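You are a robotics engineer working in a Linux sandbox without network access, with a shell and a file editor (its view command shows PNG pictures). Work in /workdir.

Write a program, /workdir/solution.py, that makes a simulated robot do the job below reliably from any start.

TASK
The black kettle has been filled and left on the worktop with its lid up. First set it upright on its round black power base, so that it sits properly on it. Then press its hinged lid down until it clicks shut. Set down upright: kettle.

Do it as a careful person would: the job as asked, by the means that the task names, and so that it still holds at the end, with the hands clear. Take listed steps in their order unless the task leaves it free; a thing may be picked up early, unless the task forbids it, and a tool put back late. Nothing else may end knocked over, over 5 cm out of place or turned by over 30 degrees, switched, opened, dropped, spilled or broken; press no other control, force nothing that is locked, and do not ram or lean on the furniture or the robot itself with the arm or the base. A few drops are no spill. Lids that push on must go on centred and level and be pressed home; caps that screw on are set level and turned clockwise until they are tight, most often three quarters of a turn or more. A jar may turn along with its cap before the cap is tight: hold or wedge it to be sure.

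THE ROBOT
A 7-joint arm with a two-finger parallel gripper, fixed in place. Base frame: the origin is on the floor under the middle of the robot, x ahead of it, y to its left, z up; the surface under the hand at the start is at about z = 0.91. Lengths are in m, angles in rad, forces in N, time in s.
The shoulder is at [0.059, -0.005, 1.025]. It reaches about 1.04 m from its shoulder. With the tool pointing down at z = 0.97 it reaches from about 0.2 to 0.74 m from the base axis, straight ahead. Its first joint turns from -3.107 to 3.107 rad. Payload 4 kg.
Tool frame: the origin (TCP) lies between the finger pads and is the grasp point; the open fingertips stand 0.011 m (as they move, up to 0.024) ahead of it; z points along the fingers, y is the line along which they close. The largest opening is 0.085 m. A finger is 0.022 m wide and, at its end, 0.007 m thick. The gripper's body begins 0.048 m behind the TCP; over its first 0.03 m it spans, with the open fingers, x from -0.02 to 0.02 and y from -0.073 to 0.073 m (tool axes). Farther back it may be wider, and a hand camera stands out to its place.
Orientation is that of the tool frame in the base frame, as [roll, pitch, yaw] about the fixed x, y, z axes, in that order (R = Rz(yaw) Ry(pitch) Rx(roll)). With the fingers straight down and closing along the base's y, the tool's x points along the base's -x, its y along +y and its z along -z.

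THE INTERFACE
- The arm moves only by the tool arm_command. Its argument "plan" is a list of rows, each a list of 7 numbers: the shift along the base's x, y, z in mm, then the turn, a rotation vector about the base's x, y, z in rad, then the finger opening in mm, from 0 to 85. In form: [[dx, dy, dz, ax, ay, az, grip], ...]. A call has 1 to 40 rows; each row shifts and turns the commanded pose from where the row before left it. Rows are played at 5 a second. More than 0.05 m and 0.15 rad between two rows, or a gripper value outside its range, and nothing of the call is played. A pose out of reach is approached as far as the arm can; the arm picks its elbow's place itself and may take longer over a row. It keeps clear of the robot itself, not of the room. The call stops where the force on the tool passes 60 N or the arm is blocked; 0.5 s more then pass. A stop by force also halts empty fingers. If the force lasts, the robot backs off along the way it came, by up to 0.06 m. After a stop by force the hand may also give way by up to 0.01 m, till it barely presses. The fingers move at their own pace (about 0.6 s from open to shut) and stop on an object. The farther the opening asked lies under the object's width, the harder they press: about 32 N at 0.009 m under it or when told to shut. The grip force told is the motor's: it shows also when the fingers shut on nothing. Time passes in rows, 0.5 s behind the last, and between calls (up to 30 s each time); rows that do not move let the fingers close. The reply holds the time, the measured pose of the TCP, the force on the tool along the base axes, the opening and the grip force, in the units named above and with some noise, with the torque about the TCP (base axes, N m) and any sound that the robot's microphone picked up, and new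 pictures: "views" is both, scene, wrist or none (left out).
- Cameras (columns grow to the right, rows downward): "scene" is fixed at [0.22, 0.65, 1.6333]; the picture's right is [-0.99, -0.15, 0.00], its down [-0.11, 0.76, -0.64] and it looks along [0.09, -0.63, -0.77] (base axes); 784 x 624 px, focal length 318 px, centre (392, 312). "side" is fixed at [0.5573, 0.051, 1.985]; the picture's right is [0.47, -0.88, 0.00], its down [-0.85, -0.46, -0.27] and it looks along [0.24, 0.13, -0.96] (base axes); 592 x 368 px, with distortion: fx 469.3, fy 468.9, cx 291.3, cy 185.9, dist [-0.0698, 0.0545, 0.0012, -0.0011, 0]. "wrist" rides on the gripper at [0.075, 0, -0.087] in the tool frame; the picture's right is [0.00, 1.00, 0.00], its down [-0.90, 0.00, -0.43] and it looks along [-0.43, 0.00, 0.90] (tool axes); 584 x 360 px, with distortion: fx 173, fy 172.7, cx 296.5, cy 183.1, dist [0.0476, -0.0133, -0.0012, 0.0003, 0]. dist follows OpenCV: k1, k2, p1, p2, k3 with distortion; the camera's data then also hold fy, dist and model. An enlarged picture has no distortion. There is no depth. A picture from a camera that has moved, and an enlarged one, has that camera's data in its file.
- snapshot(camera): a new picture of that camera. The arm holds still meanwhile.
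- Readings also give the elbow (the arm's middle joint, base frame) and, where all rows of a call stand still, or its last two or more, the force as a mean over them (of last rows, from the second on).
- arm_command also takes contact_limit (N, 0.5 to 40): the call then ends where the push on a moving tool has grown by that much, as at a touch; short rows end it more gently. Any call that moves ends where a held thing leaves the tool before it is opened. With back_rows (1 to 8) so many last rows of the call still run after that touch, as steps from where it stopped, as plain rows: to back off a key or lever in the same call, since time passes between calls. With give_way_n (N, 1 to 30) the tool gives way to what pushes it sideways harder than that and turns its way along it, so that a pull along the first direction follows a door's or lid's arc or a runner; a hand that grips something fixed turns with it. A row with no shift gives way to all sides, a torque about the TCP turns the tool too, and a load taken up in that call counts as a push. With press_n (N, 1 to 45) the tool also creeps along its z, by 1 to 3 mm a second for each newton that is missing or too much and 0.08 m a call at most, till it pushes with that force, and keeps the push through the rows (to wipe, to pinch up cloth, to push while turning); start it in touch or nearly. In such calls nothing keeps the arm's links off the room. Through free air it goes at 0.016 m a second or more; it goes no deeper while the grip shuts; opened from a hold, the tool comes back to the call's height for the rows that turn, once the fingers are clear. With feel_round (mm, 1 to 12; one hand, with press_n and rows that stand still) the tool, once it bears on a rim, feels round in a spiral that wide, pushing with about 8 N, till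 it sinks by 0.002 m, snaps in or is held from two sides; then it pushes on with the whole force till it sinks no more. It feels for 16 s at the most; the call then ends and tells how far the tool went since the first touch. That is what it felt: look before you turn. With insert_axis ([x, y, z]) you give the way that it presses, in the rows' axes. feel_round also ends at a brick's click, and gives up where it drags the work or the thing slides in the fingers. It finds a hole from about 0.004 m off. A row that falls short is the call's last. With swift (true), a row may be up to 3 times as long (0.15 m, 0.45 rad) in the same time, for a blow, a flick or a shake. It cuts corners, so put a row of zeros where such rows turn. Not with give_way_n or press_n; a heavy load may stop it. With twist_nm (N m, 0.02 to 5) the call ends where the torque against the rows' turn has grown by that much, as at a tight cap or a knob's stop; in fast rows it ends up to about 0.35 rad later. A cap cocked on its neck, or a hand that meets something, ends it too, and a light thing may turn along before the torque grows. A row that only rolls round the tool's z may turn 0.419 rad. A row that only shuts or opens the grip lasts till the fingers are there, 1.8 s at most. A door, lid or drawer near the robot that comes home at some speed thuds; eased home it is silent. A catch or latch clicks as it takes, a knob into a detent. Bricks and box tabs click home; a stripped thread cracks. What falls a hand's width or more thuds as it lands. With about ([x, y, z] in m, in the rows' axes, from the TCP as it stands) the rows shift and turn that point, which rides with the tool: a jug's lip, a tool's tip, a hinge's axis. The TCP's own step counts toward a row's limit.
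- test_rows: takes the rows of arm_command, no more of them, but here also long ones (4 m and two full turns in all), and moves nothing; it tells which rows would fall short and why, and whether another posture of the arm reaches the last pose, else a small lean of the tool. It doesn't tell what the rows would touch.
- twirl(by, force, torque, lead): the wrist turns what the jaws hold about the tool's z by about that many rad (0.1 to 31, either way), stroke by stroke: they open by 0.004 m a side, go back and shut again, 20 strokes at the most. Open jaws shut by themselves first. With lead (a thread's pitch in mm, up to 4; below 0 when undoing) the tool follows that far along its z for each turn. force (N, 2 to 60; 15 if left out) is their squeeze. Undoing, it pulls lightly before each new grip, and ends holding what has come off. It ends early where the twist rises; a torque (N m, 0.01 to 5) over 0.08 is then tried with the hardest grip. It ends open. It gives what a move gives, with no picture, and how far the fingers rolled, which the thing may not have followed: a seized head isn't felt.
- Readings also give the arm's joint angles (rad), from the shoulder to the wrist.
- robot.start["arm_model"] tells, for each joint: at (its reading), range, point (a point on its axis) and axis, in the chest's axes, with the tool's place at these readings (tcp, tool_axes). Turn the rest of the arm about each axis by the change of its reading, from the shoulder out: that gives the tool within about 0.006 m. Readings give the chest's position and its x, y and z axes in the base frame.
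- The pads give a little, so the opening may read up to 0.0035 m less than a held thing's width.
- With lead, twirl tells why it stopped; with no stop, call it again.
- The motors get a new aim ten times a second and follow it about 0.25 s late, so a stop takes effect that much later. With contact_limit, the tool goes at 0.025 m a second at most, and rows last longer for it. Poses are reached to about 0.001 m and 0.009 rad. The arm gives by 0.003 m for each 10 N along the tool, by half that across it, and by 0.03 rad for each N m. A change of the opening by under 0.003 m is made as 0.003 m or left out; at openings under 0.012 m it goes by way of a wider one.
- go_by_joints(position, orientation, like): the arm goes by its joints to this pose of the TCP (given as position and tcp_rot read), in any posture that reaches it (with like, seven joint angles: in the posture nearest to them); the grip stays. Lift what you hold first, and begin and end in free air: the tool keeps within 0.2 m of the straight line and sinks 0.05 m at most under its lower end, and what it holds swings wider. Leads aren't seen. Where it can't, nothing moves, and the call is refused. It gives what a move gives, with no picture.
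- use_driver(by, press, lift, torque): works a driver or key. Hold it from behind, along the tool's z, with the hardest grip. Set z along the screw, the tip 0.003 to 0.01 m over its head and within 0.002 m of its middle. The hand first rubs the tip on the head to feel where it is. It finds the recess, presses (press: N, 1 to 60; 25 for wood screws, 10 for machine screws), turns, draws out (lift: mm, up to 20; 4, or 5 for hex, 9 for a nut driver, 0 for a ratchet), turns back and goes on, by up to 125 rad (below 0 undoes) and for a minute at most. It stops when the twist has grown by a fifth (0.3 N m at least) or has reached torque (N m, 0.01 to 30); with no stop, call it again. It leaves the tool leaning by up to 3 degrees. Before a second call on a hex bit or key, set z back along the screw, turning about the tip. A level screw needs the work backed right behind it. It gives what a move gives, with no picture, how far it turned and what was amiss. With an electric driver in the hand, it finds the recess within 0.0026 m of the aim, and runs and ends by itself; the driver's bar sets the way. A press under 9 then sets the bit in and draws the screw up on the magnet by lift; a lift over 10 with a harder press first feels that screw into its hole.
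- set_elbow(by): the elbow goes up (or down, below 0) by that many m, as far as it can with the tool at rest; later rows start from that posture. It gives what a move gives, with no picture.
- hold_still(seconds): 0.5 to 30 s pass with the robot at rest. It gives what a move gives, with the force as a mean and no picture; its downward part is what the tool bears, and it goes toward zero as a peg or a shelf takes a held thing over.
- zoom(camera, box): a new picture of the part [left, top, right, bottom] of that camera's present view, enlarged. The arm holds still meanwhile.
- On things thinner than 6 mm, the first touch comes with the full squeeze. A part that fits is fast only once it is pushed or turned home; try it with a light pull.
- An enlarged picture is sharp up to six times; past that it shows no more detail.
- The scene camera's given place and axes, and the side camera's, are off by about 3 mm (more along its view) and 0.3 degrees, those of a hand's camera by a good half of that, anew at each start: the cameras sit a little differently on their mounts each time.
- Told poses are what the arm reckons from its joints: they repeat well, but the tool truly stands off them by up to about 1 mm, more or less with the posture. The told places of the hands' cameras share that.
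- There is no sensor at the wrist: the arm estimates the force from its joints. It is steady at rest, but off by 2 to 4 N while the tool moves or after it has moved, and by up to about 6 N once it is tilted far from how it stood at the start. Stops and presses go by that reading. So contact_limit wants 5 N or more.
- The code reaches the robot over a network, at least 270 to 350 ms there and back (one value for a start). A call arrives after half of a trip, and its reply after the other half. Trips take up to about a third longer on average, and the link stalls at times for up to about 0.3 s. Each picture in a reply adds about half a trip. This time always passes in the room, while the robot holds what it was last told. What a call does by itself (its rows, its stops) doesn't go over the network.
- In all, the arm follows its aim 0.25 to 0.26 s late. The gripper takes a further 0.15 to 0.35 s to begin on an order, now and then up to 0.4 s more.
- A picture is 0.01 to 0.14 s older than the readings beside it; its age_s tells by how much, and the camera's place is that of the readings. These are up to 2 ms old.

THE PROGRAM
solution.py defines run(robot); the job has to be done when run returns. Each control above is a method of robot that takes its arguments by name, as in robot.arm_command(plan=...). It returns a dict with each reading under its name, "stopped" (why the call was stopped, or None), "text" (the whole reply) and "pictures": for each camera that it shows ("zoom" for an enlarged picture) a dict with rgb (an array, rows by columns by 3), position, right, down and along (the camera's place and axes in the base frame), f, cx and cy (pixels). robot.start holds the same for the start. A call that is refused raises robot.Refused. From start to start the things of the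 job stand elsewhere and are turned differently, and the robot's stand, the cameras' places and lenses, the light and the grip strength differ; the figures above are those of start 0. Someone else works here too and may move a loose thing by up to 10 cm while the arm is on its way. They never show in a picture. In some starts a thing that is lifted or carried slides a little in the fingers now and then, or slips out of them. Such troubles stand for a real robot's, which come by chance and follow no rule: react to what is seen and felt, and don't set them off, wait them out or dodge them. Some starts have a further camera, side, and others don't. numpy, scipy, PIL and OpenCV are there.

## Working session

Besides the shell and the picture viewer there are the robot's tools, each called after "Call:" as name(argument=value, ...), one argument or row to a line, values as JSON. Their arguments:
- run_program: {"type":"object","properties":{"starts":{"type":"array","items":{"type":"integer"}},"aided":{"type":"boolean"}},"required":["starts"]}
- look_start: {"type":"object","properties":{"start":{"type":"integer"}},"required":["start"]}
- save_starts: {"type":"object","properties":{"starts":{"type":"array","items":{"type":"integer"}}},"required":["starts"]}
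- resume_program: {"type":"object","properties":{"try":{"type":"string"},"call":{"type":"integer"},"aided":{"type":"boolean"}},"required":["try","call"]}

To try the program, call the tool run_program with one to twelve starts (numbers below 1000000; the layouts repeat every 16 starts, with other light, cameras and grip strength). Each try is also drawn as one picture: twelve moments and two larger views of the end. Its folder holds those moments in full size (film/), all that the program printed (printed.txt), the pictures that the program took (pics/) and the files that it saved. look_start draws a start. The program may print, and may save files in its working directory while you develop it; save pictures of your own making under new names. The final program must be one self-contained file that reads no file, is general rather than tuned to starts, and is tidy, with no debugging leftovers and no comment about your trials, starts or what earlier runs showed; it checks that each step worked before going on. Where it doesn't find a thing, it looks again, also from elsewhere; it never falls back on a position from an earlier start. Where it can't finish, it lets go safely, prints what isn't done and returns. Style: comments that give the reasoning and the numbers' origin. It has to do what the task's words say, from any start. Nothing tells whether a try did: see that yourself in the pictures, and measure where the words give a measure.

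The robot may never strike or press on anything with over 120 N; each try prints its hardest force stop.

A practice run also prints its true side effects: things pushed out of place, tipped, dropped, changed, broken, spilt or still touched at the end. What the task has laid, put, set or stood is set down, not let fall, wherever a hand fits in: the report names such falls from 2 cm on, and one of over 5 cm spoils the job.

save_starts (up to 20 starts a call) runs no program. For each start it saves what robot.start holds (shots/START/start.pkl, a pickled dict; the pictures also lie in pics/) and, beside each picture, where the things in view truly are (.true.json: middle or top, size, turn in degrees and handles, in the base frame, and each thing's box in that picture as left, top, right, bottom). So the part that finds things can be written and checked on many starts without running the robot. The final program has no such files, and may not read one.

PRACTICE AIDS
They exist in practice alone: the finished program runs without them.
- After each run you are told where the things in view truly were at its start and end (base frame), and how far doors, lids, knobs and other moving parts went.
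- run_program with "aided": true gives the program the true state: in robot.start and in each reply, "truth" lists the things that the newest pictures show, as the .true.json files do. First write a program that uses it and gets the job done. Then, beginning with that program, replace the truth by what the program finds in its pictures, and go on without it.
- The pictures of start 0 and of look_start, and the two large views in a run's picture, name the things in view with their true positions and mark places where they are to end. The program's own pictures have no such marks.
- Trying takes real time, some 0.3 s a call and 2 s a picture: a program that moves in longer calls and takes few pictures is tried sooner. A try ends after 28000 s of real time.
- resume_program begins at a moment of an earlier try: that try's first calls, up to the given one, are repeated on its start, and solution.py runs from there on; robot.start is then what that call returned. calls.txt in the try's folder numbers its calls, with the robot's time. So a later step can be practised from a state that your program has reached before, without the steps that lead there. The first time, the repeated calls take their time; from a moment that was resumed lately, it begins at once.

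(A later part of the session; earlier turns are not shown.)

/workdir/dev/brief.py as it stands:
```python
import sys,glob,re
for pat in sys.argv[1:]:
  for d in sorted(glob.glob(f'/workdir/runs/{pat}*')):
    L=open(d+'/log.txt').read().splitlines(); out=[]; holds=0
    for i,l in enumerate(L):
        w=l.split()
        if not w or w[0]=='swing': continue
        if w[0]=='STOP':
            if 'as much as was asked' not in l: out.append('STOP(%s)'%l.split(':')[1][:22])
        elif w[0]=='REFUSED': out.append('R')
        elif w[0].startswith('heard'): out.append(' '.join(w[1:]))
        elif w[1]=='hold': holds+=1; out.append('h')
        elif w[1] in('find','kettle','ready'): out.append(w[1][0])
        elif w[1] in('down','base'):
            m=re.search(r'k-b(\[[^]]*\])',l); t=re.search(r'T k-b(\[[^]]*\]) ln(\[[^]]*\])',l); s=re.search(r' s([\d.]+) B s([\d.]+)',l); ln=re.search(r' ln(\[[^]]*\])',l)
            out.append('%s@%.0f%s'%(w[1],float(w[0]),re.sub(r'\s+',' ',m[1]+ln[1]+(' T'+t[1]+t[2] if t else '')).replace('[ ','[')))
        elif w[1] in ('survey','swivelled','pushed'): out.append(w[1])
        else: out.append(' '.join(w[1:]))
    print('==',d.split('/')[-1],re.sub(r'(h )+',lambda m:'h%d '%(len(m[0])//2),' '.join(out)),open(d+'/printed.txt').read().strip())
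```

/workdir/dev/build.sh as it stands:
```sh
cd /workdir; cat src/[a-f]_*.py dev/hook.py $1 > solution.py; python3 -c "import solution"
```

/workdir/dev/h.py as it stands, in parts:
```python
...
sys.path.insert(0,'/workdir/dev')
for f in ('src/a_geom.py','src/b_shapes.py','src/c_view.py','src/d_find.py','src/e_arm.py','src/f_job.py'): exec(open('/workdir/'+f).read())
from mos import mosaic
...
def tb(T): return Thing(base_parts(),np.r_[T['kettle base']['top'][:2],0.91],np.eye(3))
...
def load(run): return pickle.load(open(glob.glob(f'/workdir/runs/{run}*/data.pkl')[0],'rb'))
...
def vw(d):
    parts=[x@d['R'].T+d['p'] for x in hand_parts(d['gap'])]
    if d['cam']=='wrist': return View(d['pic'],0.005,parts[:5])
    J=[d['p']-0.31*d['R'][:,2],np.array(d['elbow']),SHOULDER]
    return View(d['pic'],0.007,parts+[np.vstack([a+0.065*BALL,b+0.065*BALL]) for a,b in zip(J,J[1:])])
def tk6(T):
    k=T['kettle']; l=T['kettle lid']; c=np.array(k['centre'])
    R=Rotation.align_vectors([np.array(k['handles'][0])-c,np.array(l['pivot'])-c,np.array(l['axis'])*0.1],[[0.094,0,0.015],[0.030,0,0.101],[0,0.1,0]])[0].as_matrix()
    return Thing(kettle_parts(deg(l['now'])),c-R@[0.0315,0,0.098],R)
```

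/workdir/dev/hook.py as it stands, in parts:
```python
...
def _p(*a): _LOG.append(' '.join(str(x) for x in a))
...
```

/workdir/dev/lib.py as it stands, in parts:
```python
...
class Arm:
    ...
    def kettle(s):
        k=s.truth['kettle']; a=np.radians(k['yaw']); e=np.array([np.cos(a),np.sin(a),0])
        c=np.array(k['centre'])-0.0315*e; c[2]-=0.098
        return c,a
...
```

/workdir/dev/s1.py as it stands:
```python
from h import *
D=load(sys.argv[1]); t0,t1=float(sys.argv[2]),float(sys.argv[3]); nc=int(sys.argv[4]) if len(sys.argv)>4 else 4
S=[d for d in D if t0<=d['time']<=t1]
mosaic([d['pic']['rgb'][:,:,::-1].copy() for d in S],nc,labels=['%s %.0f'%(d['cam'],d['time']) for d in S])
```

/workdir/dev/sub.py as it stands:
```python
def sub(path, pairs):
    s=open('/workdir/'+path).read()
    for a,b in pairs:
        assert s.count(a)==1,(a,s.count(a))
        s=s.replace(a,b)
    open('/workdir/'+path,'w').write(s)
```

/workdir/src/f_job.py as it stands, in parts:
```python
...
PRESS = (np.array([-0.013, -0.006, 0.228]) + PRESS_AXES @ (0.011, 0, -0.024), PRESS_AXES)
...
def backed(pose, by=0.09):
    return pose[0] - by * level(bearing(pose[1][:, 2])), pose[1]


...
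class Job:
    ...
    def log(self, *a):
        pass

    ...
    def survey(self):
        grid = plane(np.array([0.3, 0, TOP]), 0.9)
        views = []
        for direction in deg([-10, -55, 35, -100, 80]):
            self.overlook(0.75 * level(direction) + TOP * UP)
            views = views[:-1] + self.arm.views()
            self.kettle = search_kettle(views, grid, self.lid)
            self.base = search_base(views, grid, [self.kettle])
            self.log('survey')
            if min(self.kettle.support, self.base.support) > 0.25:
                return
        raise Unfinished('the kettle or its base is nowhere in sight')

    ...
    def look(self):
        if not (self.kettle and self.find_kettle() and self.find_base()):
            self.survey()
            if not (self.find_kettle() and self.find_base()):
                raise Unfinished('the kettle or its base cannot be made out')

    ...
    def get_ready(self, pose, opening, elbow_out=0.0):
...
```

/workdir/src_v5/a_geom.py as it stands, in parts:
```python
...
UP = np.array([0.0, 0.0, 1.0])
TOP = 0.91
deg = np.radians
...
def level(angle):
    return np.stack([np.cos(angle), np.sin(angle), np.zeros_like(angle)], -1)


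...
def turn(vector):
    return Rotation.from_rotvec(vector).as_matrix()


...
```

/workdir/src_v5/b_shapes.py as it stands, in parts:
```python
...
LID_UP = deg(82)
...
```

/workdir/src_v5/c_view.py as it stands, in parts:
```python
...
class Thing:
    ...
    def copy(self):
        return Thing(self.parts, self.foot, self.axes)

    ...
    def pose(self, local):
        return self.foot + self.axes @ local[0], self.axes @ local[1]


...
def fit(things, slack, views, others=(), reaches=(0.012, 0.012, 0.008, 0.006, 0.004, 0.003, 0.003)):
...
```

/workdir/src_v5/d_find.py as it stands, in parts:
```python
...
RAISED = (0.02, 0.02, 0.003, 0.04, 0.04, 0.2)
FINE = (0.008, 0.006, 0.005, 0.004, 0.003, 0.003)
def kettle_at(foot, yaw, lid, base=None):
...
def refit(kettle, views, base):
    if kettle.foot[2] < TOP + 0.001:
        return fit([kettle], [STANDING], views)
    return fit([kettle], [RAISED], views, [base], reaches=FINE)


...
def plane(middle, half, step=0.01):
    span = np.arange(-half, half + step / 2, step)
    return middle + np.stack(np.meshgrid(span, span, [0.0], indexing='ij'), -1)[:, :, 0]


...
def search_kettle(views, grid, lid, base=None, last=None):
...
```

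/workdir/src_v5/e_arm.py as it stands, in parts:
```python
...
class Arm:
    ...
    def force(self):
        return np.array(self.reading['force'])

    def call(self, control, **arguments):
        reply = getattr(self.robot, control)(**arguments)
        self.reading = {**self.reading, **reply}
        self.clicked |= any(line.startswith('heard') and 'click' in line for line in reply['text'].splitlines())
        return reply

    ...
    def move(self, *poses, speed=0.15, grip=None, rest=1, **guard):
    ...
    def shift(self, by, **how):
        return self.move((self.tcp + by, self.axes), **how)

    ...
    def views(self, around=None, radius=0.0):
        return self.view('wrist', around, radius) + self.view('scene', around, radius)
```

Call:
run_program(
  starts=[14,46,62,34,61],
  aided=true,
)

```text
start 14: the program ran to its end; ended at 145 s after 75 calls; force stops 0; side effects: none; picture: runs/045_start14/film.png
truly, at the start (base frame, m): kettle middle [0.71, 0.178, 1.008], turned 108.0 degrees; kettle base top [0.823, -0.149, 0.927], turned 58.0 degrees; kettle lid middle [0.703, 0.199, 1.166], turned to 81.9 degrees (shut 0.0, open 82.0); hob power key middle [0.332, -0.098, 0.916], slid to -0.0 (shut 0.0, open 0.002); hob minus key middle [0.303, -0.127, 0.916], slid to -0.0 (shut 0.0, open 0.002); hob plus key middle [0.275, -0.155, 0.916], slid to -0.0 (shut 0.0, open 0.002); dryer water tank middle [0.636, 0.06, 0.762], slid to 0.0 (shut 0.0, open 0.26); pan lid middle [0.403, -0.304, 1.021], turned -135.0 degrees; kettle switch middle [0.794, 0.231, 0.932], turned to -0.0 degrees (shut 0.0, open 14.0); dryer dial middle [0.336, -0.079, 0.762], turned to 0.0 degrees (shut 0.0, open 300.0); hob one zone key middle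 [0.233, -0.197, 0.916], slid to -0.0 (shut 0.0, open 0.002); kettle cord middle [0.827, -0.192, 1.03]; saucepan middle [0.387, -0.357, 0.967], turned -107.0 degrees; toaster browning dial middle [0.892, 0.048, 0.948], turned to 100.0 degrees (shut 0.0, open 250.0); kettle base middle [0.823, -0.149, 0.921], turned 58.0 degrees; pan lid middle [0.608, -0.361, 1.031], turned -135.0 degrees
truly, at the end (base frame, m): kettle middle [0.807, -0.123, 1.024], turned 127.0 degrees; kettle base top [0.822, -0.152, 0.927], turned 61.0 degrees; kettle lid middle [0.794, -0.106, 1.182], turned to 81.9 degrees (shut 0.0, open 82.0); hob power key middle [0.332, -0.098, 0.916], slid to -0.0 (shut 0.0, open 0.002)
truly, parts that move: kettle lid turns from 0 (shut) to 82 (open) degrees: 81.9 at the start, 81.8 to 81.9 on the way, 81.9 at the end; hob power key slides from 0 (shut) to 2 (open) mm: -0 at the start, -0 to -0 on the way, -0 at the end; hob minus key slides from 0 (shut) to 2 (open) mm: -0 at the start, -0 to -0 on the way, -0 at the end; hob plus key slides from 0 (shut) to 2 (open) mm: -0 at the start, -0 to -0 on the way, -0 at the end; dryer water tank slides from 0 (shut) to 260 (open) mm: 0 at the start, 0 to 0 on the way, 0 at the end; kettle switch turns from 0 (shut) to 14 (open) degrees: -0 at the start, -0 to -0 on the way, 0 at the end; dryer dial turns from 0 (shut) to 300 (open) degrees: 0 at the start, 0 to 0 on the way, 0 at the end; hob one zone key slides from 0 (shut) to 2 (open) mm: -0 at the start, -0 to -0 on the way, -0 at the end
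Not done: stop

start 46: the program ran to its end; ended at 139 s after 71 calls; force stops 0; side effects: none; picture: runs/045_start46/film.png
truly, at the start (base frame, m): kettle middle [0.71, 0.178, 1.008], turned 108.0 degrees; kettle base top [0.823, -0.149, 0.927], turned 58.0 degrees; kettle lid middle [0.703, 0.199, 1.166], turned to 81.9 degrees (shut 0.0, open 82.0); hob power key middle [0.332, -0.098, 0.916], slid to -0.0 (shut 0.0, open 0.002); hob minus key middle [0.303, -0.127, 0.916], slid to -0.0 (shut 0.0, open 0.002); hob plus key middle [0.275, -0.155, 0.916], slid to -0.0 (shut 0.0, open 0.002); hob one zone key middle [0.233, -0.197, 0.916], slid to -0.0 (shut 0.0, open 0.002); pan lid middle [0.403, -0.304, 1.021], turned -135.0 degrees; hob two zone key middle [0.204, -0.226, 0.916], slid to -0.0 (shut 0.0, open 0.002); dryer dial middle [0.336, -0.079, 0.762], turned to 0.0 degrees (shut 0.0, open 300.0); saucepan middle [0.387, -0.357, 0.967], turned -107.0 degrees; hob three zone key middle [0.176, -0.254, 0.916], slid to -0.0 (shut 0.0, open 0.002); hob four zone key middle [0.148, -0.282, 0.916], slid to -0.0 (shut 0.0, open 0.002)
truly, at the end (base frame, m): kettle middle [0.808, -0.123, 1.024], turned 127.0 degrees; kettle base top [0.822, -0.15, 0.927], turned 60.0 degrees; kettle lid middle [0.794, -0.106, 1.182], turned to 81.9 degrees (shut 0.0, open 82.0); hob power key middle [0.332, -0.098, 0.916], slid to -0.0 (shut 0.0, open 0.002)
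truly, parts that move: kettle lid turns from 0 (shut) to 82 (open) degrees: 81.9 at the start, 81.8 to 82 on the way, 81.9 at the end; hob power key slides from 0 (shut) to 2 (open) mm: -0 at the start, -0 to -0 on the way, -0 at the end; hob minus key slides from 0 (shut) to 2 (open) mm: -0 at the start, -0 to -0 on the way, -0 at the end; hob plus key slides from 0 (shut) to 2 (open) mm: -0 at the start, -0 to -0 on the way, -0 at the end; hob one zone key slides from 0 (shut) to 2 (open) mm: -0 at the start, -0 to -0 on the way, -0 at the end; hob two zone key slides from 0 (shut) to 2 (open) mm: -0 at the start, -0 to -0 on the way, -0 at the end; dryer dial turns from 0 (shut) to 300 (open) degrees: 0 at the start, 0 to 0 on the way, 0 at the end; hob three zone key slides from 0 (shut) to 2 (open) mm: -0 at the start, -0 to -0 on the way, -0 at the end
Not done: stop

start 62: the program ran to its end; ended at 138 s after 71 calls; force stops 0; side effects: none; picture: runs/045_start62/film.png
truly, at the start (base frame, m): kettle middle [0.71, 0.178, 1.008], turned 108.0 degrees; kettle base top [0.823, -0.149, 0.927], turned 58.0 degrees; kettle lid middle [0.703, 0.199, 1.166], turned to 81.9 degrees (shut 0.0, open 82.0); hob power key middle [0.332, -0.098, 0.916], slid to -0.0 (shut 0.0, open 0.002); hob minus key middle [0.303, -0.127, 0.916], slid to -0.0 (shut 0.0, open 0.002); dryer water tank middle [0.636, 0.06, 0.762], slid to 0.0 (shut 0.0, open 0.26); pan lid middle [0.403, -0.304, 1.021], turned -135.0 degrees; kettle switch middle [0.794, 0.231, 0.932], turned to -0.0 degrees (shut 0.0, open 14.0); dryer dial middle [0.336, -0.079, 0.762], turned to 0.0 degrees (shut 0.0, open 300.0); kettle cord middle [0.827, -0.192, 1.03]; saucepan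 middle [0.387, -0.357, 0.967], turned -107.0 degrees; toaster browning dial middle [0.892, 0.048, 0.948], turned to 100.0 degrees (shut 0.0, open 250.0); kettle base middle [0.823, -0.149, 0.921], turned 58.0 degrees; pan lid middle [0.608, -0.361, 1.031], turned -135.0 degrees
truly, at the end (base frame, m): kettle middle [0.808, -0.124, 1.024], turned 127.0 degrees; kettle base top [0.822, -0.15, 0.927], turned 60.0 degrees; kettle lid middle [0.794, -0.107, 1.182], turned to 81.8 degrees (shut 0.0, open 82.0)
truly, parts that move: kettle lid turns from 0 (shut) to 82 (open) degrees: 81.9 at the start, 81.8 to 81.9 on the way, 81.8 at the end; hob power key slides from 0 (shut) to 2 (open) mm: -0 at the start, -0 to -0 on the way, -0 at the end; hob minus key slides from 0 (shut) to 2 (open) mm: -0 at the start, -0 to -0 on the way, -0 at the end; dryer water tank slides from 0 (shut) to 260 (open) mm: 0 at the start, 0 to 0 on the way, 0 at the end; kettle switch turns from 0 (shut) to 14 (open) degrees: -0 at the start, -0 to -0 on the way, 0 at the end; dryer dial turns from 0 (shut) to 300 (open) degrees: 0 at the start, 0 to 0 on the way, 0 at the end; toaster browning dial turns from 0 (shut) to 250 (open) degrees: 100 at the start, 100 to 100 on the way, 100 at the end; toaster lever slides from 0 (shut) to 76 (open) mm: -0 at the start, -0 to -0 on the way, -0 at the end
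Not done: stop

start 34: the program ran to its end; ended at 141 s after 76 calls; force stops 0; side effects: none; picture: runs/045_start34/film.png
truly, at the start (base frame, m): kettle middle [0.625, 0.229, 1.008], turned 119.0 degrees; kettle base top [0.805, -0.117, 0.927], turned 55.0 degrees; kettle lid middle [0.614, 0.248, 1.166], turned to 81.9 degrees (shut 0.0, open 82.0); hob power key middle [0.332, -0.028, 0.916], slid to -0.0 (shut 0.0, open 0.002); hob minus key middle [0.303, -0.056, 0.916], slid to -0.0 (shut 0.0, open 0.002); hob plus key middle [0.275, -0.084, 0.916], slid to -0.0 (shut 0.0, open 0.002); kettle switch middle [0.697, 0.297, 0.932], turned to -0.0 degrees (shut 0.0, open 14.0); pan lid middle [0.403, -0.233, 1.021], turned -135.0 degrees; dryer water tank middle [0.636, 0.131, 0.762], slid to 0.0 (shut 0.0, open 0.26); saucepan middle [0.387, -0.287, 0.967], turned -107.0 degrees; dryer dial middle [0.336, -0.008, 0.762], turned to 0.0 degrees (shut 0.0, open 300.0); kettle cord middle [0.819, -0.138, 1.03]; pan lid middle [0.608, -0.29, 1.031], turned -135.0 degrees; kettle base middle [0.805, -0.117, 0.921], turned 55.0 degrees; stew pan middle [0.608, -0.29, 0.964], turned -135.0 degrees; toaster browning dial middle [0.892, 0.119, 0.948], turned to 100.0 degrees (shut 0.0, open 250.0)
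truly, at the end (base frame, m): kettle middle [0.794, -0.105, 1.024], turned 108.0 degrees; kettle base top [0.803, -0.14, 0.927], turned 72.0 degrees; kettle lid middle [0.786, -0.084, 1.182], turned to 81.8 degrees (shut 0.0, open 82.0); hob power key middle [0.332, -0.028, 0.916], slid to -0.0 (shut 0.0, open 0.002); pan lid middle [0.403, -0.233, 1.021], turned -135.0 degrees; hob minus key middle [0.303, -0.056, 0.916], slid to -0.0 (shut 0.0, open 0.002)
truly, parts that move: kettle lid turns from 0 (shut) to 82 (open) degrees: 81.9 at the start, 81.8 to 81.9 on the way, 81.8 at the end; hob power key slides from 0 (shut) to 2 (open) mm: -0 at the start, -0 to -0 on the way, -0 at the end; hob minus key slides from 0 (shut) to 2 (open) mm: -0 at the start, -0 to -0 on the way, -0 at the end; hob plus key slides from 0 (shut) to 2 (open) mm: -0 at the start, -0 to -0 on the way, -0 at the end; kettle switch turns from 0 (shut) to 14 (open) degrees: -0 at the start, -0 to -0 on the way, 0 at the end; dryer water tank slides from 0 (shut) to 260 (open) mm: 0 at the start, 0 to 0 on the way, 0 at the end; dryer dial turns from 0 (shut) to 300 (open) degrees: 0 at the start, 0 to 0 on the way, 0 at the end; toaster browning dial turns from 0 (shut) to 250 (open) degrees: 100 at the start, 100 to 100 on the way, 100 at the end
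Not done: stop

start 61: the program ran to its end; ended at 148 s after 76 calls; force stops 0; side effects: none; picture: runs/045_start61/film.png
truly, at the start (base frame, m): kettle middle [0.68, 0.1, 1.008], turned 157.0 degrees; kettle base top [0.887, -0.221, 0.927], turned 52.0 degrees; kettle lid middle [0.659, 0.108, 1.166], turned to 81.9 degrees (shut 0.0, open 82.0); hob power key middle [0.367, -0.063, 0.916], slid to -0.0 (shut 0.0, open 0.002); hob minus key middle [0.339, -0.091, 0.916], slid to -0.0 (shut 0.0, open 0.002); hob plus key middle [0.31, -0.12, 0.916], slid to -0.0 (shut 0.0, open 0.002); hob one zone key middle [0.268, -0.162, 0.916], slid to -0.0 (shut 0.0, open 0.002); pan lid middle [0.438, -0.269, 1.021], turned -135.0 degrees; hob two zone key middle [0.24, -0.19, 0.916], slid to -0.0 (shut 0.0, open 0.002); hob three zone key middle [0.211, -0.218, 0.916], slid to -0.0 (shut 0.0, open 0.002); dryer power button middle [0.323, -0.094, 0.795], slid to -0.0 (shut 0.0, open 0.003); saucepan middle [0.422, -0.322, 0.967], turned -107.0 degrees; dryer dial middle [0.371, -0.043, 0.762], turned to 0.0 degrees (shut 0.0, open 300.0); hob four zone key middle [0.183, -0.247, 0.916], slid to -0.0 (shut 0.0, open 0.002); dryer start button middle [0.323, -0.094, 0.75], slid to -0.0 (shut 0.0, open 0.003); kettle switch middle [0.695, 0.198, 0.932], turned to -0.0 degrees (shut 0.0, open 14.0)
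truly, at the end (base frame, m): kettle middle [0.882, -0.187, 1.024], turned 104.0 degrees; kettle base top [0.887, -0.223, 0.927], turned 53.0 degrees; kettle lid middle [0.876, -0.166, 1.182], turned to 81.8 degrees (shut 0.0, open 82.0); pan lid middle [0.438, -0.269, 1.021], turned -135.0 degrees; pan lid middle [0.643, -0.325, 1.031], turned -135.0 degrees
truly, parts that move: kettle lid turns from 0 (shut) to 82 (open) degrees: 81.9 at the start, 81.8 to 81.9 on the way, 81.8 at the end; hob power key slides from 0 (shut) to 2 (open) mm: -0 at the start, -0 to -0 on the way, -0 at the end; hob minus key slides from 0 (shut) to 2 (open) mm: -0 at the start, -0 to -0 on the way, -0 at the end; hob plus key slides from 0 (shut) to 2 (open) mm: -0 at the start, -0 to -0 on the way, -0 at the end; hob one zone key slides from 0 (shut) to 2 (open) mm: -0 at the start, -0 to -0 on the way, -0 at the end; hob two zone key slides from 0 (shut) to 2 (open) mm: -0 at the start, -0 to -0 on the way, -0 at the end; hob three zone key slides from 0 (shut) to 2 (open) mm: -0 at the start, -0 to -0 on the way, -0 at the end; dryer power button slides from 0 (shut) to 3 (open) mm: -0 at the start, -0 to -0 on the way, -0 at the end
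Not done: stop
```

```bash
cd /workdir && grep -H -E ' moved | lost ' runs/*/log.txt | cut -c1-150; python3 dev/brief.py 045; ls runs | wc -l; cat runs/045_start14/calls.txt | head -30; ls runs/045_start14
```

```text
runs/034_start21/log.txt:   REFUSED go_by_joints it found no way there; nothing moved [0.32, -0.27, 1.28] [-1.02, -0.49, 0.0, 1.91, -0.38, 0.77, 0.45]
runs/034_start21/log.txt:   REFUSED go_by_joints it found no way there; nothing moved [0.33, -0.37, 1.28] [-1.1, -0.35, 0.0, 2.15, -0.0, 0.0, 0.0]
runs/034_start21/log.txt:   REFUSED go_by_joints it found no way there; nothing moved [0.24, -0.44, 1.28] [-1.37, -0.32, 0.0, 2.13, 0.0, -0.0, -0.0]
runs/035_start37/log.txt:   REFUSED go_by_joints it found no way there; nothing moved [0.32, -0.28, 1.28] [-1.03, -0.49, 0.0, 1.91, -0.39, 0.75, 0.45]
runs/035_start37/log.txt:   REFUSED go_by_joints it found no way there; nothing moved [0.36, -0.32, 1.28] [-0.9, -0.29, 0.0, 1.74, -0.2, 0.8, 0.25]
runs/035_start37/log.txt:   REFUSED go_by_joints it found no way there; nothing moved [0.33, -0.37, 1.28] [-1.1, -0.35, 0.0, 2.15, -0.0, 0.0, 0.0]
runs/035_start37/log.txt:   REFUSED go_by_joints it found no way there; nothing moved [0.3, -0.4, 1.28] [-1.21, -0.34, 0.0, 2.14, 0.0, -0.0, -0.0]
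runs/035_start37/log.txt:   REFUSED go_by_joints it found no way there; nothing moved [0.35, -0.36, 1.28] [-1.04, -0.36, 0.0, 2.15, -0.0, 0.0, 0.0]
runs/035_start37/log.txt:   REFUSED go_by_joints it found no way there; nothing moved [0.35, -0.36, 1.28] [-1.04, -0.36, 0.0, 2.15, -0.0, 0.0, 0.0]
runs/035_start37/log.txt:   REFUSED go_by_joints it found no way there; nothing moved [0.29, -0.34, 1.28] [-1.17, -0.42, 0.0, 1.93, -0.45, 0.63, 0.52]
runs/035_start37/log.txt:   REFUSED go_by_joints it found no way there; nothing moved [0.35, -0.36, 1.28] [-1.04, -0.36, 0.0, 2.15, -0.0, 0.0, 0.0]
runs/035_start37/log.txt:   REFUSED go_by_joints it found no way there; nothing moved [0.32, -0.38, 1.28] [-1.12, -0.35, 0.0, 2.15, -0.0, 0.0, 0.0]
runs/035_start37/log.txt:   REFUSED go_by_joints it found no way there; nothing moved [0.28, -0.41, 1.28] [-1.24, -0.34, 0.0, 2.14, 0.0, -0.0, -0.0]
runs/035_start37/log.txt:   REFUSED go_by_joints it found no way there; nothing moved [0.23, -0.44, 1.28] [-1.37, -0.32, 0.0, 2.13, 0.0, -0.0, -0.0]
runs/036_start32/log.txt:   REFUSED go_by_joints it found no way there; nothing moved [0.5, 0.01, 1.28] [0.06, -0.41, 0.0, 2.18, 0.0, 0.0, -0.0]
runs/037_start40/log.txt: 37.3 moved     0.09 [5.86, 0.03, 0.0]
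runs/037_start40/log.txt:   REFUSED go_by_joints it found no way there; nothing moved [0.56, -0.08, 1.28] [-0.15, -0.19, 0.0, 1.81, -0.03, 0.44, 0.03]
runs/037_start43/log.txt: 34.8 moved     0.17 [2.93, -6.05, -0.0]
runs/037_start52/log.txt: 39.7 moved     0.08 [-3.02, -0.24, 0.0]
runs/038_start101/log.txt:   REFUSED go_by_joints it found no way there; nothing moved [0.32, -0.27, 1.28] [-1.02, -0.49, 0.0, 1.91, -0.38, 0.76, 0.45
runs/038_start101/log.txt:   REFUSED go_by_joints it found no way there; nothing moved [0.33, -0.37, 1.28] [-1.1, -0.35, 0.0, 2.15, -0.0, 0.0, 0.0]
runs/038_start101/log.txt:   REFUSED go_by_joints it found no way there; nothing moved [0.33, -0.37, 1.28] [-1.09, -0.35, 0.0, 2.15, -0.0, 0.0, 0.0]
runs/038_start102/log.txt:   REFUSED go_by_joints it found no way there; nothing moved [0.61, -0.1, 1.28] [-0.18, -0.07, 0.0, 1.7, -0.04, 0.42, 0.04]
runs/038_start103/log.txt:   REFUSED go_by_joints it found no way there; nothing moved [0.62, -0.07, 1.28] [-0.47, 0.01, 0.0, 1.75, -1.26, 0.72, 1.45]
runs/038_start103/log.txt:   REFUSED go_by_joints it found no way there; nothing moved [0.62, -0.07, 1.28] [-0.47, 0.01, 0.0, 1.75, -1.26, 0.72, 1.45]
runs/038_start105/log.txt:115.9 moved     0.24 [-4.83, -1.98, 0.0]
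runs/038_start107/log.txt:   REFUSED go_by_joints it found no way there; nothing moved [0.52, -0.06, 1.28] [-0.12, -0.29, 0.0, 1.88, -0.01, 0.47, 0.01
runs/043_start13/log.txt:   REFUSED go_by_joints it found no way there; nothing moved [0.73, 0.4, 1.34] [0.13, 0.55, -0.33, 1.35, 0.96, -0.61, -0.11]
runs/044_start14/log.txt:   REFUSED go_by_joints it found no way there; nothing moved [0.26, -0.37, 1.28] [-1.22, -0.33, 0.0, 1.74, -0.27, 0.86, 0.34]
runs/044_start14/log.txt:   REFUSED go_by_joints it found no way there; nothing moved [0.08, 0.44, 1.28] [1.68, -0.24, 0.0, 1.69, 0.3, 0.83, -0.38]
runs/044_start14/log.txt:   REFUSED go_by_joints it found no way there; nothing moved [0.09, 0.5, 1.28] [1.6, -0.06, 0.0, 1.48, 0.19, 0.93, -0.25]
runs/044_start2/log.txt:   REFUSED go_by_joints it found no way there; nothing moved [0.58, -0.08, 1.29] [-1.13, -0.25, -0.7, 2.05, 1.18, -0.38, -0.9]
== 045_start14 survey f k base@23[-103 297 0][0. -0.] T[-103 297 0][0.1 -0.1] route [-71.0, 197.0, 149.0] [-20.0, 56.0, 149.0] [16.0, 17.0, 149.0] 1.0 r h20 down@113[3 3 13][0.6 -0. ] T[4 2 18][1.4 1.1] f k base@143[3 5 15][-0.3 -0.3] T[4 4 16][-0. -0.1] Not done: stop
== 045_start34 survey f k base@23[-164 317 0][-0. 0.] T[-164 319 0][0. 0.1] route [-51.0, 199.0, 131.0] [3.0, 59.0, 131.0] [15.0, 18.0, 131.0] 1.0 r h21 down@117[-1 2 16][1.1 0.2] T[2 3 18][2.1 0.8] f k base@139[-3 10 16][-0.7 0.5] T[1 5 16][0.2 0.2] Not done: stop
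== 045_start46 survey f k base@23[-102 298 0][0. -0.] T[-103 297 0][0.1 -0.1] route [-70.0, 197.0, 149.0] [-20.0, 56.0, 149.0] [16.0, 17.0, 149.0] 1.0 r h18 down@108[4 2 15][0.7 0.3] T[5 0 18][1.4 0.1] f k base@137[3 3 16][0.2 -0.1] T[5 2 16][0.1 0.2] Not done: stop
== 045_start61 survey f k base@23[-177 307 0][0. -0.] T[-178 309 0][0. 0.2] route [-123.0, 169.0, 126.0] [-35.0, 48.0, 126.0] [5.0, 23.0, 126.0] 1.0 r h20 down@121[16 -2 6][2.1 -0.4] T[4 4 21][0.3 -4.6] f k base@146[-2 8 15][-0.3 -0.3] T[3 5 16][0.3 0.1] Not done: stop
== 045_start62 survey f k base@23[-102 298 0][0. 0.] T[-103 297 0][0.1 -0.1] route [-71.0, 197.0, 149.0] [-20.0, 56.0, 149.0] [16.0, 17.0, 149.0] 1.0 r h18 down@106[4 2 17][0.7 0.3] T[7 1 18][1.2 0.6] f k base@135[2 4 18][-0.1 -0.1] T[5 1 16][-0. 0.] Not done: stop
110
1 3.7 s arm_command
2 13.2 s go_by_joints
3 13.5 s snapshot
4 14.0 s snapshot
5 18.5 s go_by_joints
6 18.9 s zoom
7 19.4 s zoom
8 23.4 s go_by_joints
9 23.8 s snapshot
10 24.3 s snapshot
11 25.0 s zoom
12 25.5 s zoom
13 28.9 s go_by_joints
14 33.2 s arm_command
15 33.5 s zoom
16 34.0 s zoom
17 35.4 s arm_command
18 38.4 s arm_command
19 40.9 s arm_command
20 43.7 s arm_command
21 47.9 s arm_command
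22 48.2 s zoom
23 53.5 s arm_command
24 53.8 s zoom
25 58.9 s arm_command
26 59.2 s zoom
27 61.9 s arm_command
28 62.2 s zoom
29 64.8 s arm_command
30 65.1 s zoom
calls.txt
data.pkl
film
film.png
log.txt
pics
printed.txt
solution.py
```

```bash
cd /workdir && cat > dev/shifted.py <<'EOF'
import glob,re,json,numpy as np
T={}
for n in range(16):
    t={}
    for f in glob.glob(f'/workdir/shots/{n}/**/*.true.json',recursive=True):
        j=json.load(open(f)); j=j if isinstance(j,list) else j.get('things',j)
        for x in j: t.setdefault(x['name'],{}).update(x)
    T[n]=t
cnt=0
for f in sorted(glob.glob('/workdir/runs/*/log.txt')):
    n=int(re.search(r'start(\d+)',f)[1])%16
    L=[l for l in open(f) if re.search(r' (base|ready) +K',l)][:2]
    if not L or 'kettle' not in T[n] or 'kettle base' not in T[n]: print('skip',f) if L else 0; continue
    k=T[n]['kettle']; c=np.array(k['centre'])[:2]-0.0315*np.array([np.cos(np.radians(k['yaw'])),np.sin(np.radians(k['yaw']))])
    b=np.array(T[n]['kettle base']['top'])[:2]
    for l in L:
        K=np.array(re.search(r'K \[([^]]*)\]',l)[1].split(),float)[:2]/1000
        kb=np.array(re.search(r'k-b\[([^]]*)\]',l)[1].split(),float)[:2]/1000
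        e=np.linalg.norm(K-c),np.linalg.norm(K-kb-b)
        if max(e)>0.012: print(f,l[:14],np.round(e,3))
    cnt+=1
print(cnt)
EOF
python3 dev/shifted.py
```

```text
/workdir/runs/042_start13/log.txt  58.9 base     [0.003 0.051]
/workdir/runs/042_start2/log.txt  63.2 base     [0.003 0.063]
47
```

```bash
cd /workdir && sed -E 's/ +/ /g; s/\[ /[/g; s/ q\[.*//' runs/044_start14/log.txt | grep -v swing | tail -16 | cut -c1-190; cd dev; python3 s1.py 044_start14 325 362 4
```

```text
309.4 hold K [900 -222 939] y87 ln[-0.1 -0.1] s0.63 B s0.62 k-b[-8 -23 29] | eK[5 0 -5] ey-0.0 eB[2 2] T k-b[-11 -21 34] ln[0.1 0.2] by96 lid82 n53 | F[0 1 -13] g44.4/24
314.4 hold K [898 -213 938] y98 ln[0.6 -1.1] s0.64 B s0.60 k-b[-10 -14 28] | eK[7 1 -5] ey0.0 eB[2 2] T k-b[-15 -13 32] ln[0.8 -1.2] by96 lid82 n55 | F[1 -1 -12] g44.4/23
318.6 hold K [907 -199 936] y113 ln[-0.2 -0.2] s0.24 B s0.55 k-b[-1 0 26] | eK[19 14 -10] ey2.7 eB[2 2] T k-b[-18 -12 36] ln[2.5 -4.1] by97 lid82 n64 | F[-1 -1 -13] g42.9/13
 STOP stopped in row 13: the force on the tool changed by as much as was asked; the commanded po
322.6 down K [906 -202 926] y113 ln[1.9 -1.1] s0.24 B s0.55 k-b[-3 -3 16] | eK[17 14 -11] ey2.2 eB[1 2] T k-b[-19 -15 27] ln[5. -4.6] by97 lid82 | F[0 2 -11] g42.3/12
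341.6 find 0.23 0.11 0.24
351.2 find 0.27 0.45 0.2
367.9 find 0.23 0.17 0.22
375.3 survey K [900 -194 910] y131 ln[0. -0.] s0.19 B s0.46 k-b[-12 7 0] | eK[12 18 -24] ey21.4 eB[4 0] T k-b[-20 -11 24] ln[4.2 -4.6] by97 lid82 | F[1 0 0] g46.1/0
 REFUSED go_by_joints it found no way there; nothing moved [0.26, -0.37, 1.28] [-1.22, -0.33, 0.0, 1.74, -0.27, 0.86, 0.34]
382.0 survey K [897 -196 910] y103 ln[0. 0.] s0.20 B s0.46 k-b[-14 4 0] | eK[9 16 -24] ey-6.8 eB[3 1] T k-b[-20 -11 24] ln[4.2 -4.6] by97 lid82 | F[0 -1 0] g46.1/0
391.7 survey K [968 21 910] y-171 ln[-0. -0.] s0.15 B s0.30 k-b[55 224 0] | eK[80 233 -24] ey79.0 eB[4 -2] T k-b[-20 -11 24] ln[4.2 -4.6] by97 lid82 | F[1 1 -2] g46.1/0
409.7 survey K [967 21 910] y-172 ln[0. -0.] s0.15 B s0.29 k-b[54 224 0] | eK[79 233 -24] ey78.6 eB[4 -2] T k-b[-20 -11 24] ln[4.2 -4.6] by97 lid82 | F[-2 0 1] g46.1/0
 REFUSED go_by_joints it found no way there; nothing moved [0.08, 0.44, 1.28] [1.68, -0.24, 0.0, 1.69, 0.3, 0.83, -0.38]
 REFUSED go_by_joints it found no way there; nothing moved [0.09, 0.5, 1.28] [1.6, -0.06, 0.0, 1.48, 0.19, 0.93, -0.25]
423.1 survey K [901 -195 910] y171 ln[0. 0.] s0.15 B s0.43 k-b[-11 8 0] | eK[14 17 -24] ey61.4 eB[5 -2] T k-b[-20 -11 24] ln[4.2 -4.6] by97 lid82 | F[0 3 -1] g46.1/0
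```

View /workdir/m.png

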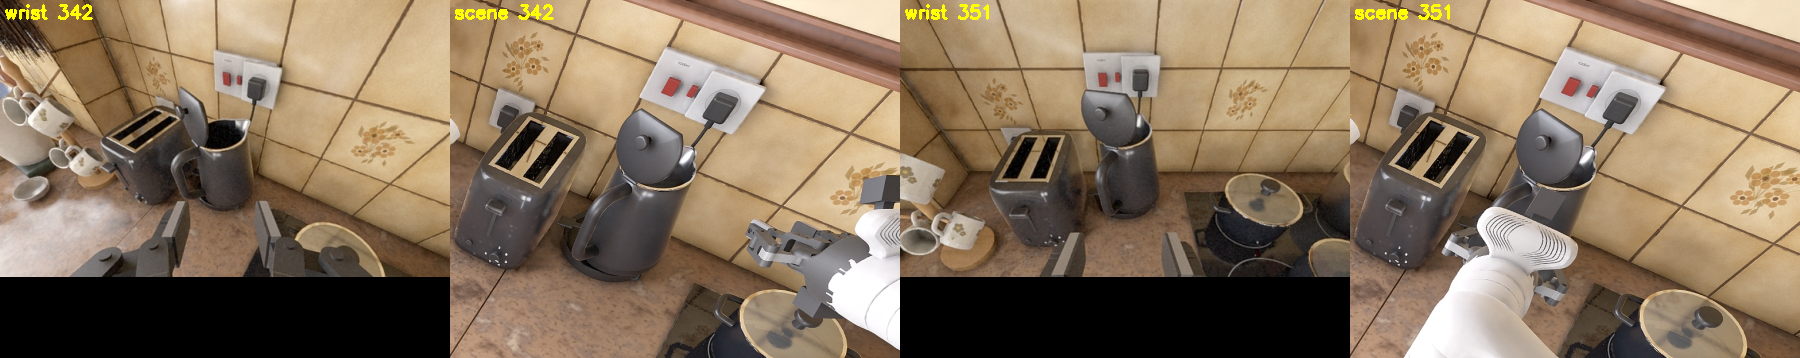

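```bash
cd /workdir/dev && cat > rimfit.py <<'EOF'
from h import *
D=load('044_start14')
idx=[k for k,x in enumerate(D) if x.get('tag')=='find' and x['time']>330]
for i in idx:
    V=[vw(D[i-1]),vw(D[i])]; V[1].centre+=V[1].f*D[i]['skew']
    T=D[i]['truth']; k=tk6(T); b=tb(T); t=k.copy()
    fit([t],[RAISED],V,[b],reaches=FINE); print('from truth',round(t.support,2),(t.foot-k.foot)*1000,np.degrees(t.tilt))
    for name,slack,reaches in [('fine',RAISED,FINE),('wide',RAISED,(0.012,0.012,0.008,0.006,0.004,0.003,0.003)),('wider',RAISED,(0.02,0.016,0.012,0.012,0.008,0.006,0.004,0.003,0.003)),('wider loose',(0.02,0.02,0.005,0.1,0.1,0.2),(0.02,0.016,0.012,0.012,0.008,0.006,0.004,0.003,0.003))]:
        g=kettle_at(np.array([0.906,-0.202,0.926]),deg(113),LID_UP,b)
        fit([g],[slack],V,[b],reaches=reaches); print('  ',name,round(g.support,2),(g.foot-k.foot)*1000,round(np.degrees(g.tilt),1))
    # leaning guesses
    best=None
    for a in deg(np.arange(0,360,60)):
        g=kettle_at(np.array([0.906,-0.202,0.926]),deg(113),LID_UP,b); R=turn(deg(4)*level(a)); g.foot=g.foot+0.1*UP-R@(0.1*UP)+0.004*UP; g.axes=R@g.axes
        fit([g],[RAISED],V,[b],reaches=FINE); print('     lean',int(np.degrees(a)),round(g.support,2),(g.foot-k.foot)*1000,round(np.degrees(g.tilt),1))
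EOF
OMP_NUM_THREADS=1 python3 rimfit.py
```

```text
from truth 0.41 [ 1.649 -2.072 -2.152] 6.68598211914981
   fine 0.22 [18.259  9.116 -6.984] 1.3
   wide 0.39 [13.219  1.603 -7.73 ] 6.1
   wider 0.37 [12.049  1.481 -7.732] 6.0
   wider loose 0.39 [14.144  0.408 -9.235] 6.4
     lean 0 0.17 [14.42  18.305 -3.002] 4.1
     lean 59 0.19 [10.756 12.964 -3.958] 4.5
     lean 119 0.18 [11.393  8.947 -3.514] 3.5
     lean 180 0.33 [14.924  4.484 -4.671] 4.9
     lean 239 0.26 [23.455  7.79  -2.005] 4.7
     lean 300 0.17 [22.321 12.334 -2.715] 3.3
from truth 0.52 [ 2.725 -0.432  0.524] 6.256820573001743
   fine 0.22 [ 7.627 13.653 -6.901] 1.3
   wide 0.46 [ 3.501  2.209 -4.626] 5.4
   wider 0.45 [ 4.173  2.198 -4.62 ] 5.4
   wider loose 0.51 [ 7.98  -3.411 -2.72 ] 6.3
     lean 0 0.17 [ 9.883 17.438 -2.871] 3.5
     lean 59 0.21 [ 4.185 18.763 -2.44 ] 5.1
     lean 119 0.51 [ 4.778  1.124 -1.616] 5.8
     lean 180 0.51 [ 7.543 -0.709 -1.64 ] 5.8
     lean 239 0.23 [20.044  2.905 -2.585] 4.2
     lean 300 0.13 [22.904 10.393 -2.76 ] 2.8
from truth 0.43 [ 1.585 -1.896 -1.887] 6.561820371421581
   fine 0.23 [14.929  8.974 -8.197] 1.3
   wide 0.39 [ 7.47   3.018 -6.811] 5.7
   wider 0.41 [ 4.831  1.932 -5.849] 6.2
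   wider loose 0.42 [ 3.904  0.337 -4.935] 6.4
     lean 0 0.18 [ 7.15  16.965 -5.57 ] 4.9
     lean 59 0.21 [ 3.329 14.286 -5.318] 6.0
     lean 119 0.38 [ 7.065  2.637 -5.082] 5.3
     lean 180 0.4 [ 5.563  0.794 -4.138] 5.9
     lean 239 0.27 [11.457  2.893 -4.894] 3.1
     lean 300 0.18 [14.516 10.824 -3.545] 4.2
```

```bash
cd /workdir && cat > /tmp/e.py <<'EOF'
exec(open('dev/sub.py').read())
sub('src/d_find.py',[
("""    return fit([kettle], [RAISED], views, [base], reaches=FINE)
""","""    skews = fit([kettle], [RAISED], views, [base], reaches=FINE)
    return skews if kettle.support > 0.3 else fit([kettle], [RAISED], views, [base])
""")])
sub('src/f_job.py',[
("""            self.kettle = search_kettle(views, grid, self.lid)
""","""            known = self.base if self.base and self.base.support > 0.25 else None
            self.kettle = search_kettle(views, grid, self.lid, known)
""")])
EOF
python3 /tmp/e.py; cd dev; cat > rimfit2.py <<'EOF'
from h import *
D=load('044_start14')
for i in [k for k,x in enumerate(D) if x.get('tag') in('find','survey') and x['time']>330]:
    V=[vw(D[i-1]),vw(D[i])]; V[1].centre+=V[1].f*D[i]['skew']
    T=D[i]['truth']; k=tk6(T); b=tb(T)
    last=kettle_at(np.array([0.906,-0.202,0.926]),deg(113),LID_UP,b)
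    if D[i]['tag']=='find':
        up,down=(search_kettle(V,plane(np.r_[last.foot[:2],TOP],0.15),lid,b,last) for lid in (LID_UP,0.))
        print('find',np.round([up.support,up.top_support,down.support],2),(up.foot-k.foot)*1000,np.degrees(up.tilt))
    else:
        up=search_kettle(V,plane(np.array([.3,0,TOP]),.9),LID_UP,b); print('survey',round(up.support,2),(up.foot-k.foot)*1000)
EOF
OMP_NUM_THREADS=1 python3 rimfit2.py; ls *.py; sed -E 's/ +/ /g; s/\[ /[/g; s/ q\[.*//' ../runs/039_start112/log.txt | grep -v 'swing\|hold' | cut -c1-150; tail -5 ../runs/039_start112/calls.txt
```

```text
find [0.38 0.52 0.3 ] [13.542  1.32  -7.923] 6.154329151655261
find [0.51 0.84 0.31] [0.427 4.349 0.934] 5.711298456577378
find [0.4  0.57 0.35] [ 5.739  2.497 -6.734] 6.151925292764574
survey 0.32 [ 2.898  9.583 -2.467]
survey 0.28 [-14.246  41.594   1.962]
survey 0.32 [-2.223 12.985 -0.202]
survey 0.4 [-4.613 16.528 -0.708]
survey 0.39 [-5.257 16.717 -0.775]
b1.py
b2.py
b3.py
basemove.py
brief.py
clr.py
cordtop.py
e1.py
e2.py
e3.py
e4.py
e5.py
e6.py
e7.py
e8.py
grips.py
h.py
hook.py
kin.py
lib.py
lid.py
mos.py
off.py
p1.py
q1.py
r1.py
replan.py
rimfit.py
rimfit2.py
room.py
s1.py
s2.py
s3.py
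s4.py
s5.py
s6.py
s7.py
shape0.py
shifted.py
sim.py
sub.py
t1.py
t10.py
t11.py
t12.py
t2.py
t3.py
t4.py
t5.py
t6.py
t7.py
t8.py
t9.py
tri.py
tri2.py
v13.py
vg.py
x1.py
x2.py
x3.py
x4.py
x_cord.py
x_moved.py
x_nolid.py
x_twist.py
 16.1 survey K [800 228 910] y135 ln[0. 0.] s0.38 B s0.39 k-b[-42 365 0] | F[0 2 0] g85.3/0
 21.4 find 0.48 0.27 0.45
 21.4 kettle K [801 227 910] y135 ln[-0. -0.] s0.48 B s0.39 k-b[-41 364 0] | F[0 1 -1] g85.3/0
 26.2 base K [801 227 910] y135 ln[-0. -0.] s0.48 B s0.71 k-b[-38 363 0] | F[-2 1 -3] g85.3/0
 26.2 route [-162.0, 132.0, 105.0] [-46.0, 37.0, 105.0] [16.0, 17.0, 105.0] 1.0
 36.6 ready K [802 227 910] y134 ln[-0. -0.] s0.53 B s0.71 k-b[-37 363 0] | F[0 0 1] g47.3/0
 STOP stopped in row 9: the force on the tool changed by as much as was asked; the commanded pos
108.7 down K [843 -139 931] y110 ln[0.5 0.8] s0.65 B s0.70 k-b[2 2 21] | F[-1 2 -8] g43.2/19
126.4 find 0.54 0.71 0.37
126.4 kettle K [841 -136 928] y105 ln[0.5 3.8] s0.54 B s0.70 k-b[1 6 18] | F[0 1 -1] g46.7/0
134.1 base K [842 -136 930] y105 ln[0.7 3.9] s0.57 B s0.68 k-b[2 4 20] | F[-2 0 -2] g46.7/0
134.1 route [-162.0, 133.0, 105.0] [-46.0, 38.0, 105.0] 0.0
151.3 ready K [841 -134 934] y105 ln[1. 4.2] s0.65 B s0.68 k-b[1 6 24] | F[-3 0 0] g46.7/0
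 STOP stopped in row 25: the force on the tool changed by as much as was asked; the commanded po
190.7 down K [679 -7 912] y106 ln[0.7 -0.1] s0.61 B s0.69 k-b[-163 135 2] | F[1 2 -10] g43.2/20
205.3 find 0.49 0.42 0.47
205.3 kettle K [678 -7 910] y104 ln[0. -0.] s0.49 B s0.69 k-b[-163 135 0] | F[1 1 0] g48.9/0
210.0 base K [678 -7 910] y104 ln[0. -0.] s0.49 B s0.53 k-b[-162 133 0] | F[0 1 -1] g48.9/0
210.0 route [-162.0, 133.0, 105.0] [-46.0, 38.0, 105.0] [16.0, 17.0, 105.0] 1.0
219.1 ready K [678 -6 910] y105 ln[-0. -0.] s0.60 B s0.53 k-b[-163 133 0] | F[0 1 0] g48.9/0
 STOP stopped in row 17: the force on the tool changed by as much as was asked; the commanded po
241.2 down K [678 -9 926] y105 ln[0.6 0.8] s0.20 B s0.42 k-b[-163 133 16] | F[0 1 -10] g44.0/22
255.2 find 0.51 0.46 0.46
255.2 kettle K [694 0 910] y115 ln[-0. -0.] s0.51 B s0.42 k-b[-147 141 0] | F[1 1 -1] g46.4/0
259.8 base K [694 0 910] y115 ln[-0. -0.] s0.51 B s0.52 k-b[-146 140 0] | F[-2 3 1] g46.4/0
259.8 route [-162.0, 133.0, 105.0] [-46.0, 38.0, 105.0] [16.0, 17.0, 105.0] 1.0
270.1 ready K [694 -1 910] y116 ln[-0. -0.] s0.60 B s0.52 k-b[-146 139 0] | F[-1 1 0] g46.4/0
 STOP stopped in row 9: the force on the tool changed by as much as was asked; the commanded pos
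320.2 down K [845 -137 931] y111 ln[0.6 1.2] s0.71 B s0.72 k-b[5 2 21] | F[-3 3 -8] g43.5/19
336.8 find 0.5 0.67 0.35
336.8 kettle K [845 -138 928] y109 ln[0. 3.6] s0.50 B s0.72 k-b[5 2 18] | F[-2 0 0] g45.9/0
344.6 base K [846 -139 930] y110 ln[0.7 3.7] s0.57 B s0.70 k-b[6 -2 20] | F[-2 1 0] g45.9/0
359.9 ready K [844 -137 932] y109 ln[0.7 3.8] s0.60 B s0.70 k-b[3 0 22] | F[-1 2 -1] g0.0/33
368.3 pushed K [844 -137 932] y109 ln[0.7 3.8] s0.60 B s0.70 k-b[3 0 22] | F[-1 2 1] g0.0/33
 STOP stopped in row 12: the force on the tool changed by as much as was asked; the commanded po
 heard: click 382.4
382.4 pressed 1.0 -2.79 13.8 15.0
394.0 find 0.34 0.02 0.52
394.0 kettle K [843 -138 929] y108 ln[-0. 3.2] s0.52 B s0.70 k-b[3 -1 19] | F[-1 0 -1] g0.0/33
401.9 base K [844 -138 930] y109 ln[-0.1 3.3] s0.59 B s0.67 k-b[4 -1 20] | F[-1 0 -1] g0.0/32
185 401.9 s go_by_joints
186 402.2 s snapshot
187 402.8 s snapshot
188 403.5 s zoom
189 404.1 s zoom
```

```bash
cd /workdir && cat > dev/x_press.py <<'EOF'

def _run(robot):
    job = Job(robot); arm = job.arm; job.lid = 0.0
    job.look()
    job.get_ready((PRESS[0] + 0.05 * UP, PRESS[1]), 0)
    knob, axes = job.kettle.pose(PRESS)
    arm.move((knob + 0.05 * UP, axes)); arm.move((knob + 0.012 * UP, axes), speed=0.05, rest=3)
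    rest = arm.force[2]
    arm.shift(-0.03 * UP, speed=0.01, contact_limit=6)
    for i in range(20):
        arm.shift(-0.003 * UP, speed=0.01, rest=3)
        _p('press', arm.tcp * 1000, arm.force - rest * UP)
        if arm.force[2] - rest > 44: break
    arm.views(job.kettle.foot + 0.1 * UP, 0.2); job.log('held')
    arm.call('hold_still', seconds=4)
    arm.views(job.kettle.foot + 0.1 * UP, 0.2); job.log('held')
    arm.shift(0.07 * UP, speed=0.05); arm.move(backed((arm.tcp, arm.axes), 0.2))
    job.look()
EOF
sh dev/build.sh dev/x_press.py; grep -n "" runs/039_start112/calls.txt | sed -n '183,189p'
```

```text
183:183 394.4 s zoom
184:184 394.9 s zoom
185:185 401.9 s go_by_joints
186:186 402.2 s snapshot
187:187 402.8 s snapshot
188:188 403.5 s zoom
189:189 404.1 s zoom
```

Call:
resume_program(
  try="039_start112",
  call=187,
  aided=true,
)

```text
start 112: the program crashed; ended at 406 s after 0 calls; force stops 0; side effects: none; picture: runs/046_start112/film.png
truly, at the start (base frame, m): kettle middle [0.781, 0.251, 1.008], turned 135.0 degrees; kettle base top [0.841, -0.134, 0.927], turned 0.0 degrees; kettle lid middle [0.765, 0.266, 1.166], turned to 81.9 degrees (shut 0.0, open 82.0); hob power key middle [0.367, -0.063, 0.916], slid to -0.0 (shut 0.0, open 0.002); hob minus key middle [0.339, -0.091, 0.916], slid to -0.0 (shut 0.0, open 0.002); hob plus key middle [0.31, -0.12, 0.916], slid to -0.0 (shut 0.0, open 0.002); pan lid middle [0.438, -0.269, 1.021], turned -135.0 degrees; hob one zone key middle [0.268, -0.162, 0.916], slid to -0.0 (shut 0.0, open 0.002); dryer dial middle [0.371, -0.043, 0.762], turned to 0.0 degrees (shut 0.0, open 300.0); dryer water tank middle [0.671, 0.095, 0.762], slid to 0.0 (shut 0.0, open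 0.26); saucepan middle [0.422, -0.322, 0.967], turned -107.0 degrees; hob two zone key middle [0.24, -0.19, 0.916], slid to -0.0 (shut 0.0, open 0.002)
truly, at the end (base frame, m): kettle middle [0.822, -0.111, 1.028], turned 103.0 degrees; kettle base top [0.839, -0.137, 0.927], turned -1.0 degrees; kettle lid middle [0.822, -0.14, 1.129], turned to -0.0 degrees (shut 0.0, open 82.0); hob power key middle [0.367, -0.063, 0.916], slid to -0.0 (shut 0.0, open 0.002)
truly, parts that move: kettle lid turns from 0 (shut) to 82 (open) degrees: 81.9 at the start, -0 to 82 on the way, -0 at the end; hob power key slides from 0 (shut) to 2 (open) mm: -0 at the start, -0 to -0 on the way, -0 at the end; hob minus key slides from 0 (shut) to 2 (open) mm: -0 at the start, -0 to -0 on the way, -0 at the end; hob plus key slides from 0 (shut) to 2 (open) mm: -0 at the start, -0 to -0 on the way, -0 at the end; hob one zone key slides from 0 (shut) to 2 (open) mm: -0 at the start, -0 to -0 on the way, -0 at the end; dryer dial turns from 0 (shut) to 300 (open) degrees: 0 at the start, 0 to 0 on the way, 0 at the end; dryer water tank slides from 0 (shut) to 260 (open) mm: 0 at the start, 0 to 0 on the way, 0 at the end; hob two zone key slides from 0 (shut) to 2 (open) mm: -0 at the start, -0 to -0 on the way, -0 at the end
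Traceback (most recent call last):
  File "solution.py", line 984, in run
    try: _run(robot)
         ~~~~^^^^^^^
  File "solution.py", line 989, in _run
    job = Job(robot); arm = job.arm; job.lid = 0.0
  File "solution.py", line 566, in __init__
    self.arm = Arm(robot)
               ~~~^^^^^^^
  File "solution.py", line 392, in __init__
    self.cameras = {name: View(robot.start['pictures'][name], 0, []) for name in ('wrist', 'scene')}
                               ~~~~~~~~~~~~~~~~~~~~~~~^^^^^^
KeyError: 'wrist'
```

```bash
cd /workdir && sed -i "s|^    job = Job(robot); arm|    robot.start['pictures'] = {c: robot.snapshot(camera=c)['pictures'][c] for c in ('wrist', 'scene')}\n    job = Job(robot); arm|" dev/x_press.py && sh dev/build.sh dev/x_press.py
```

```text
(no output)
```

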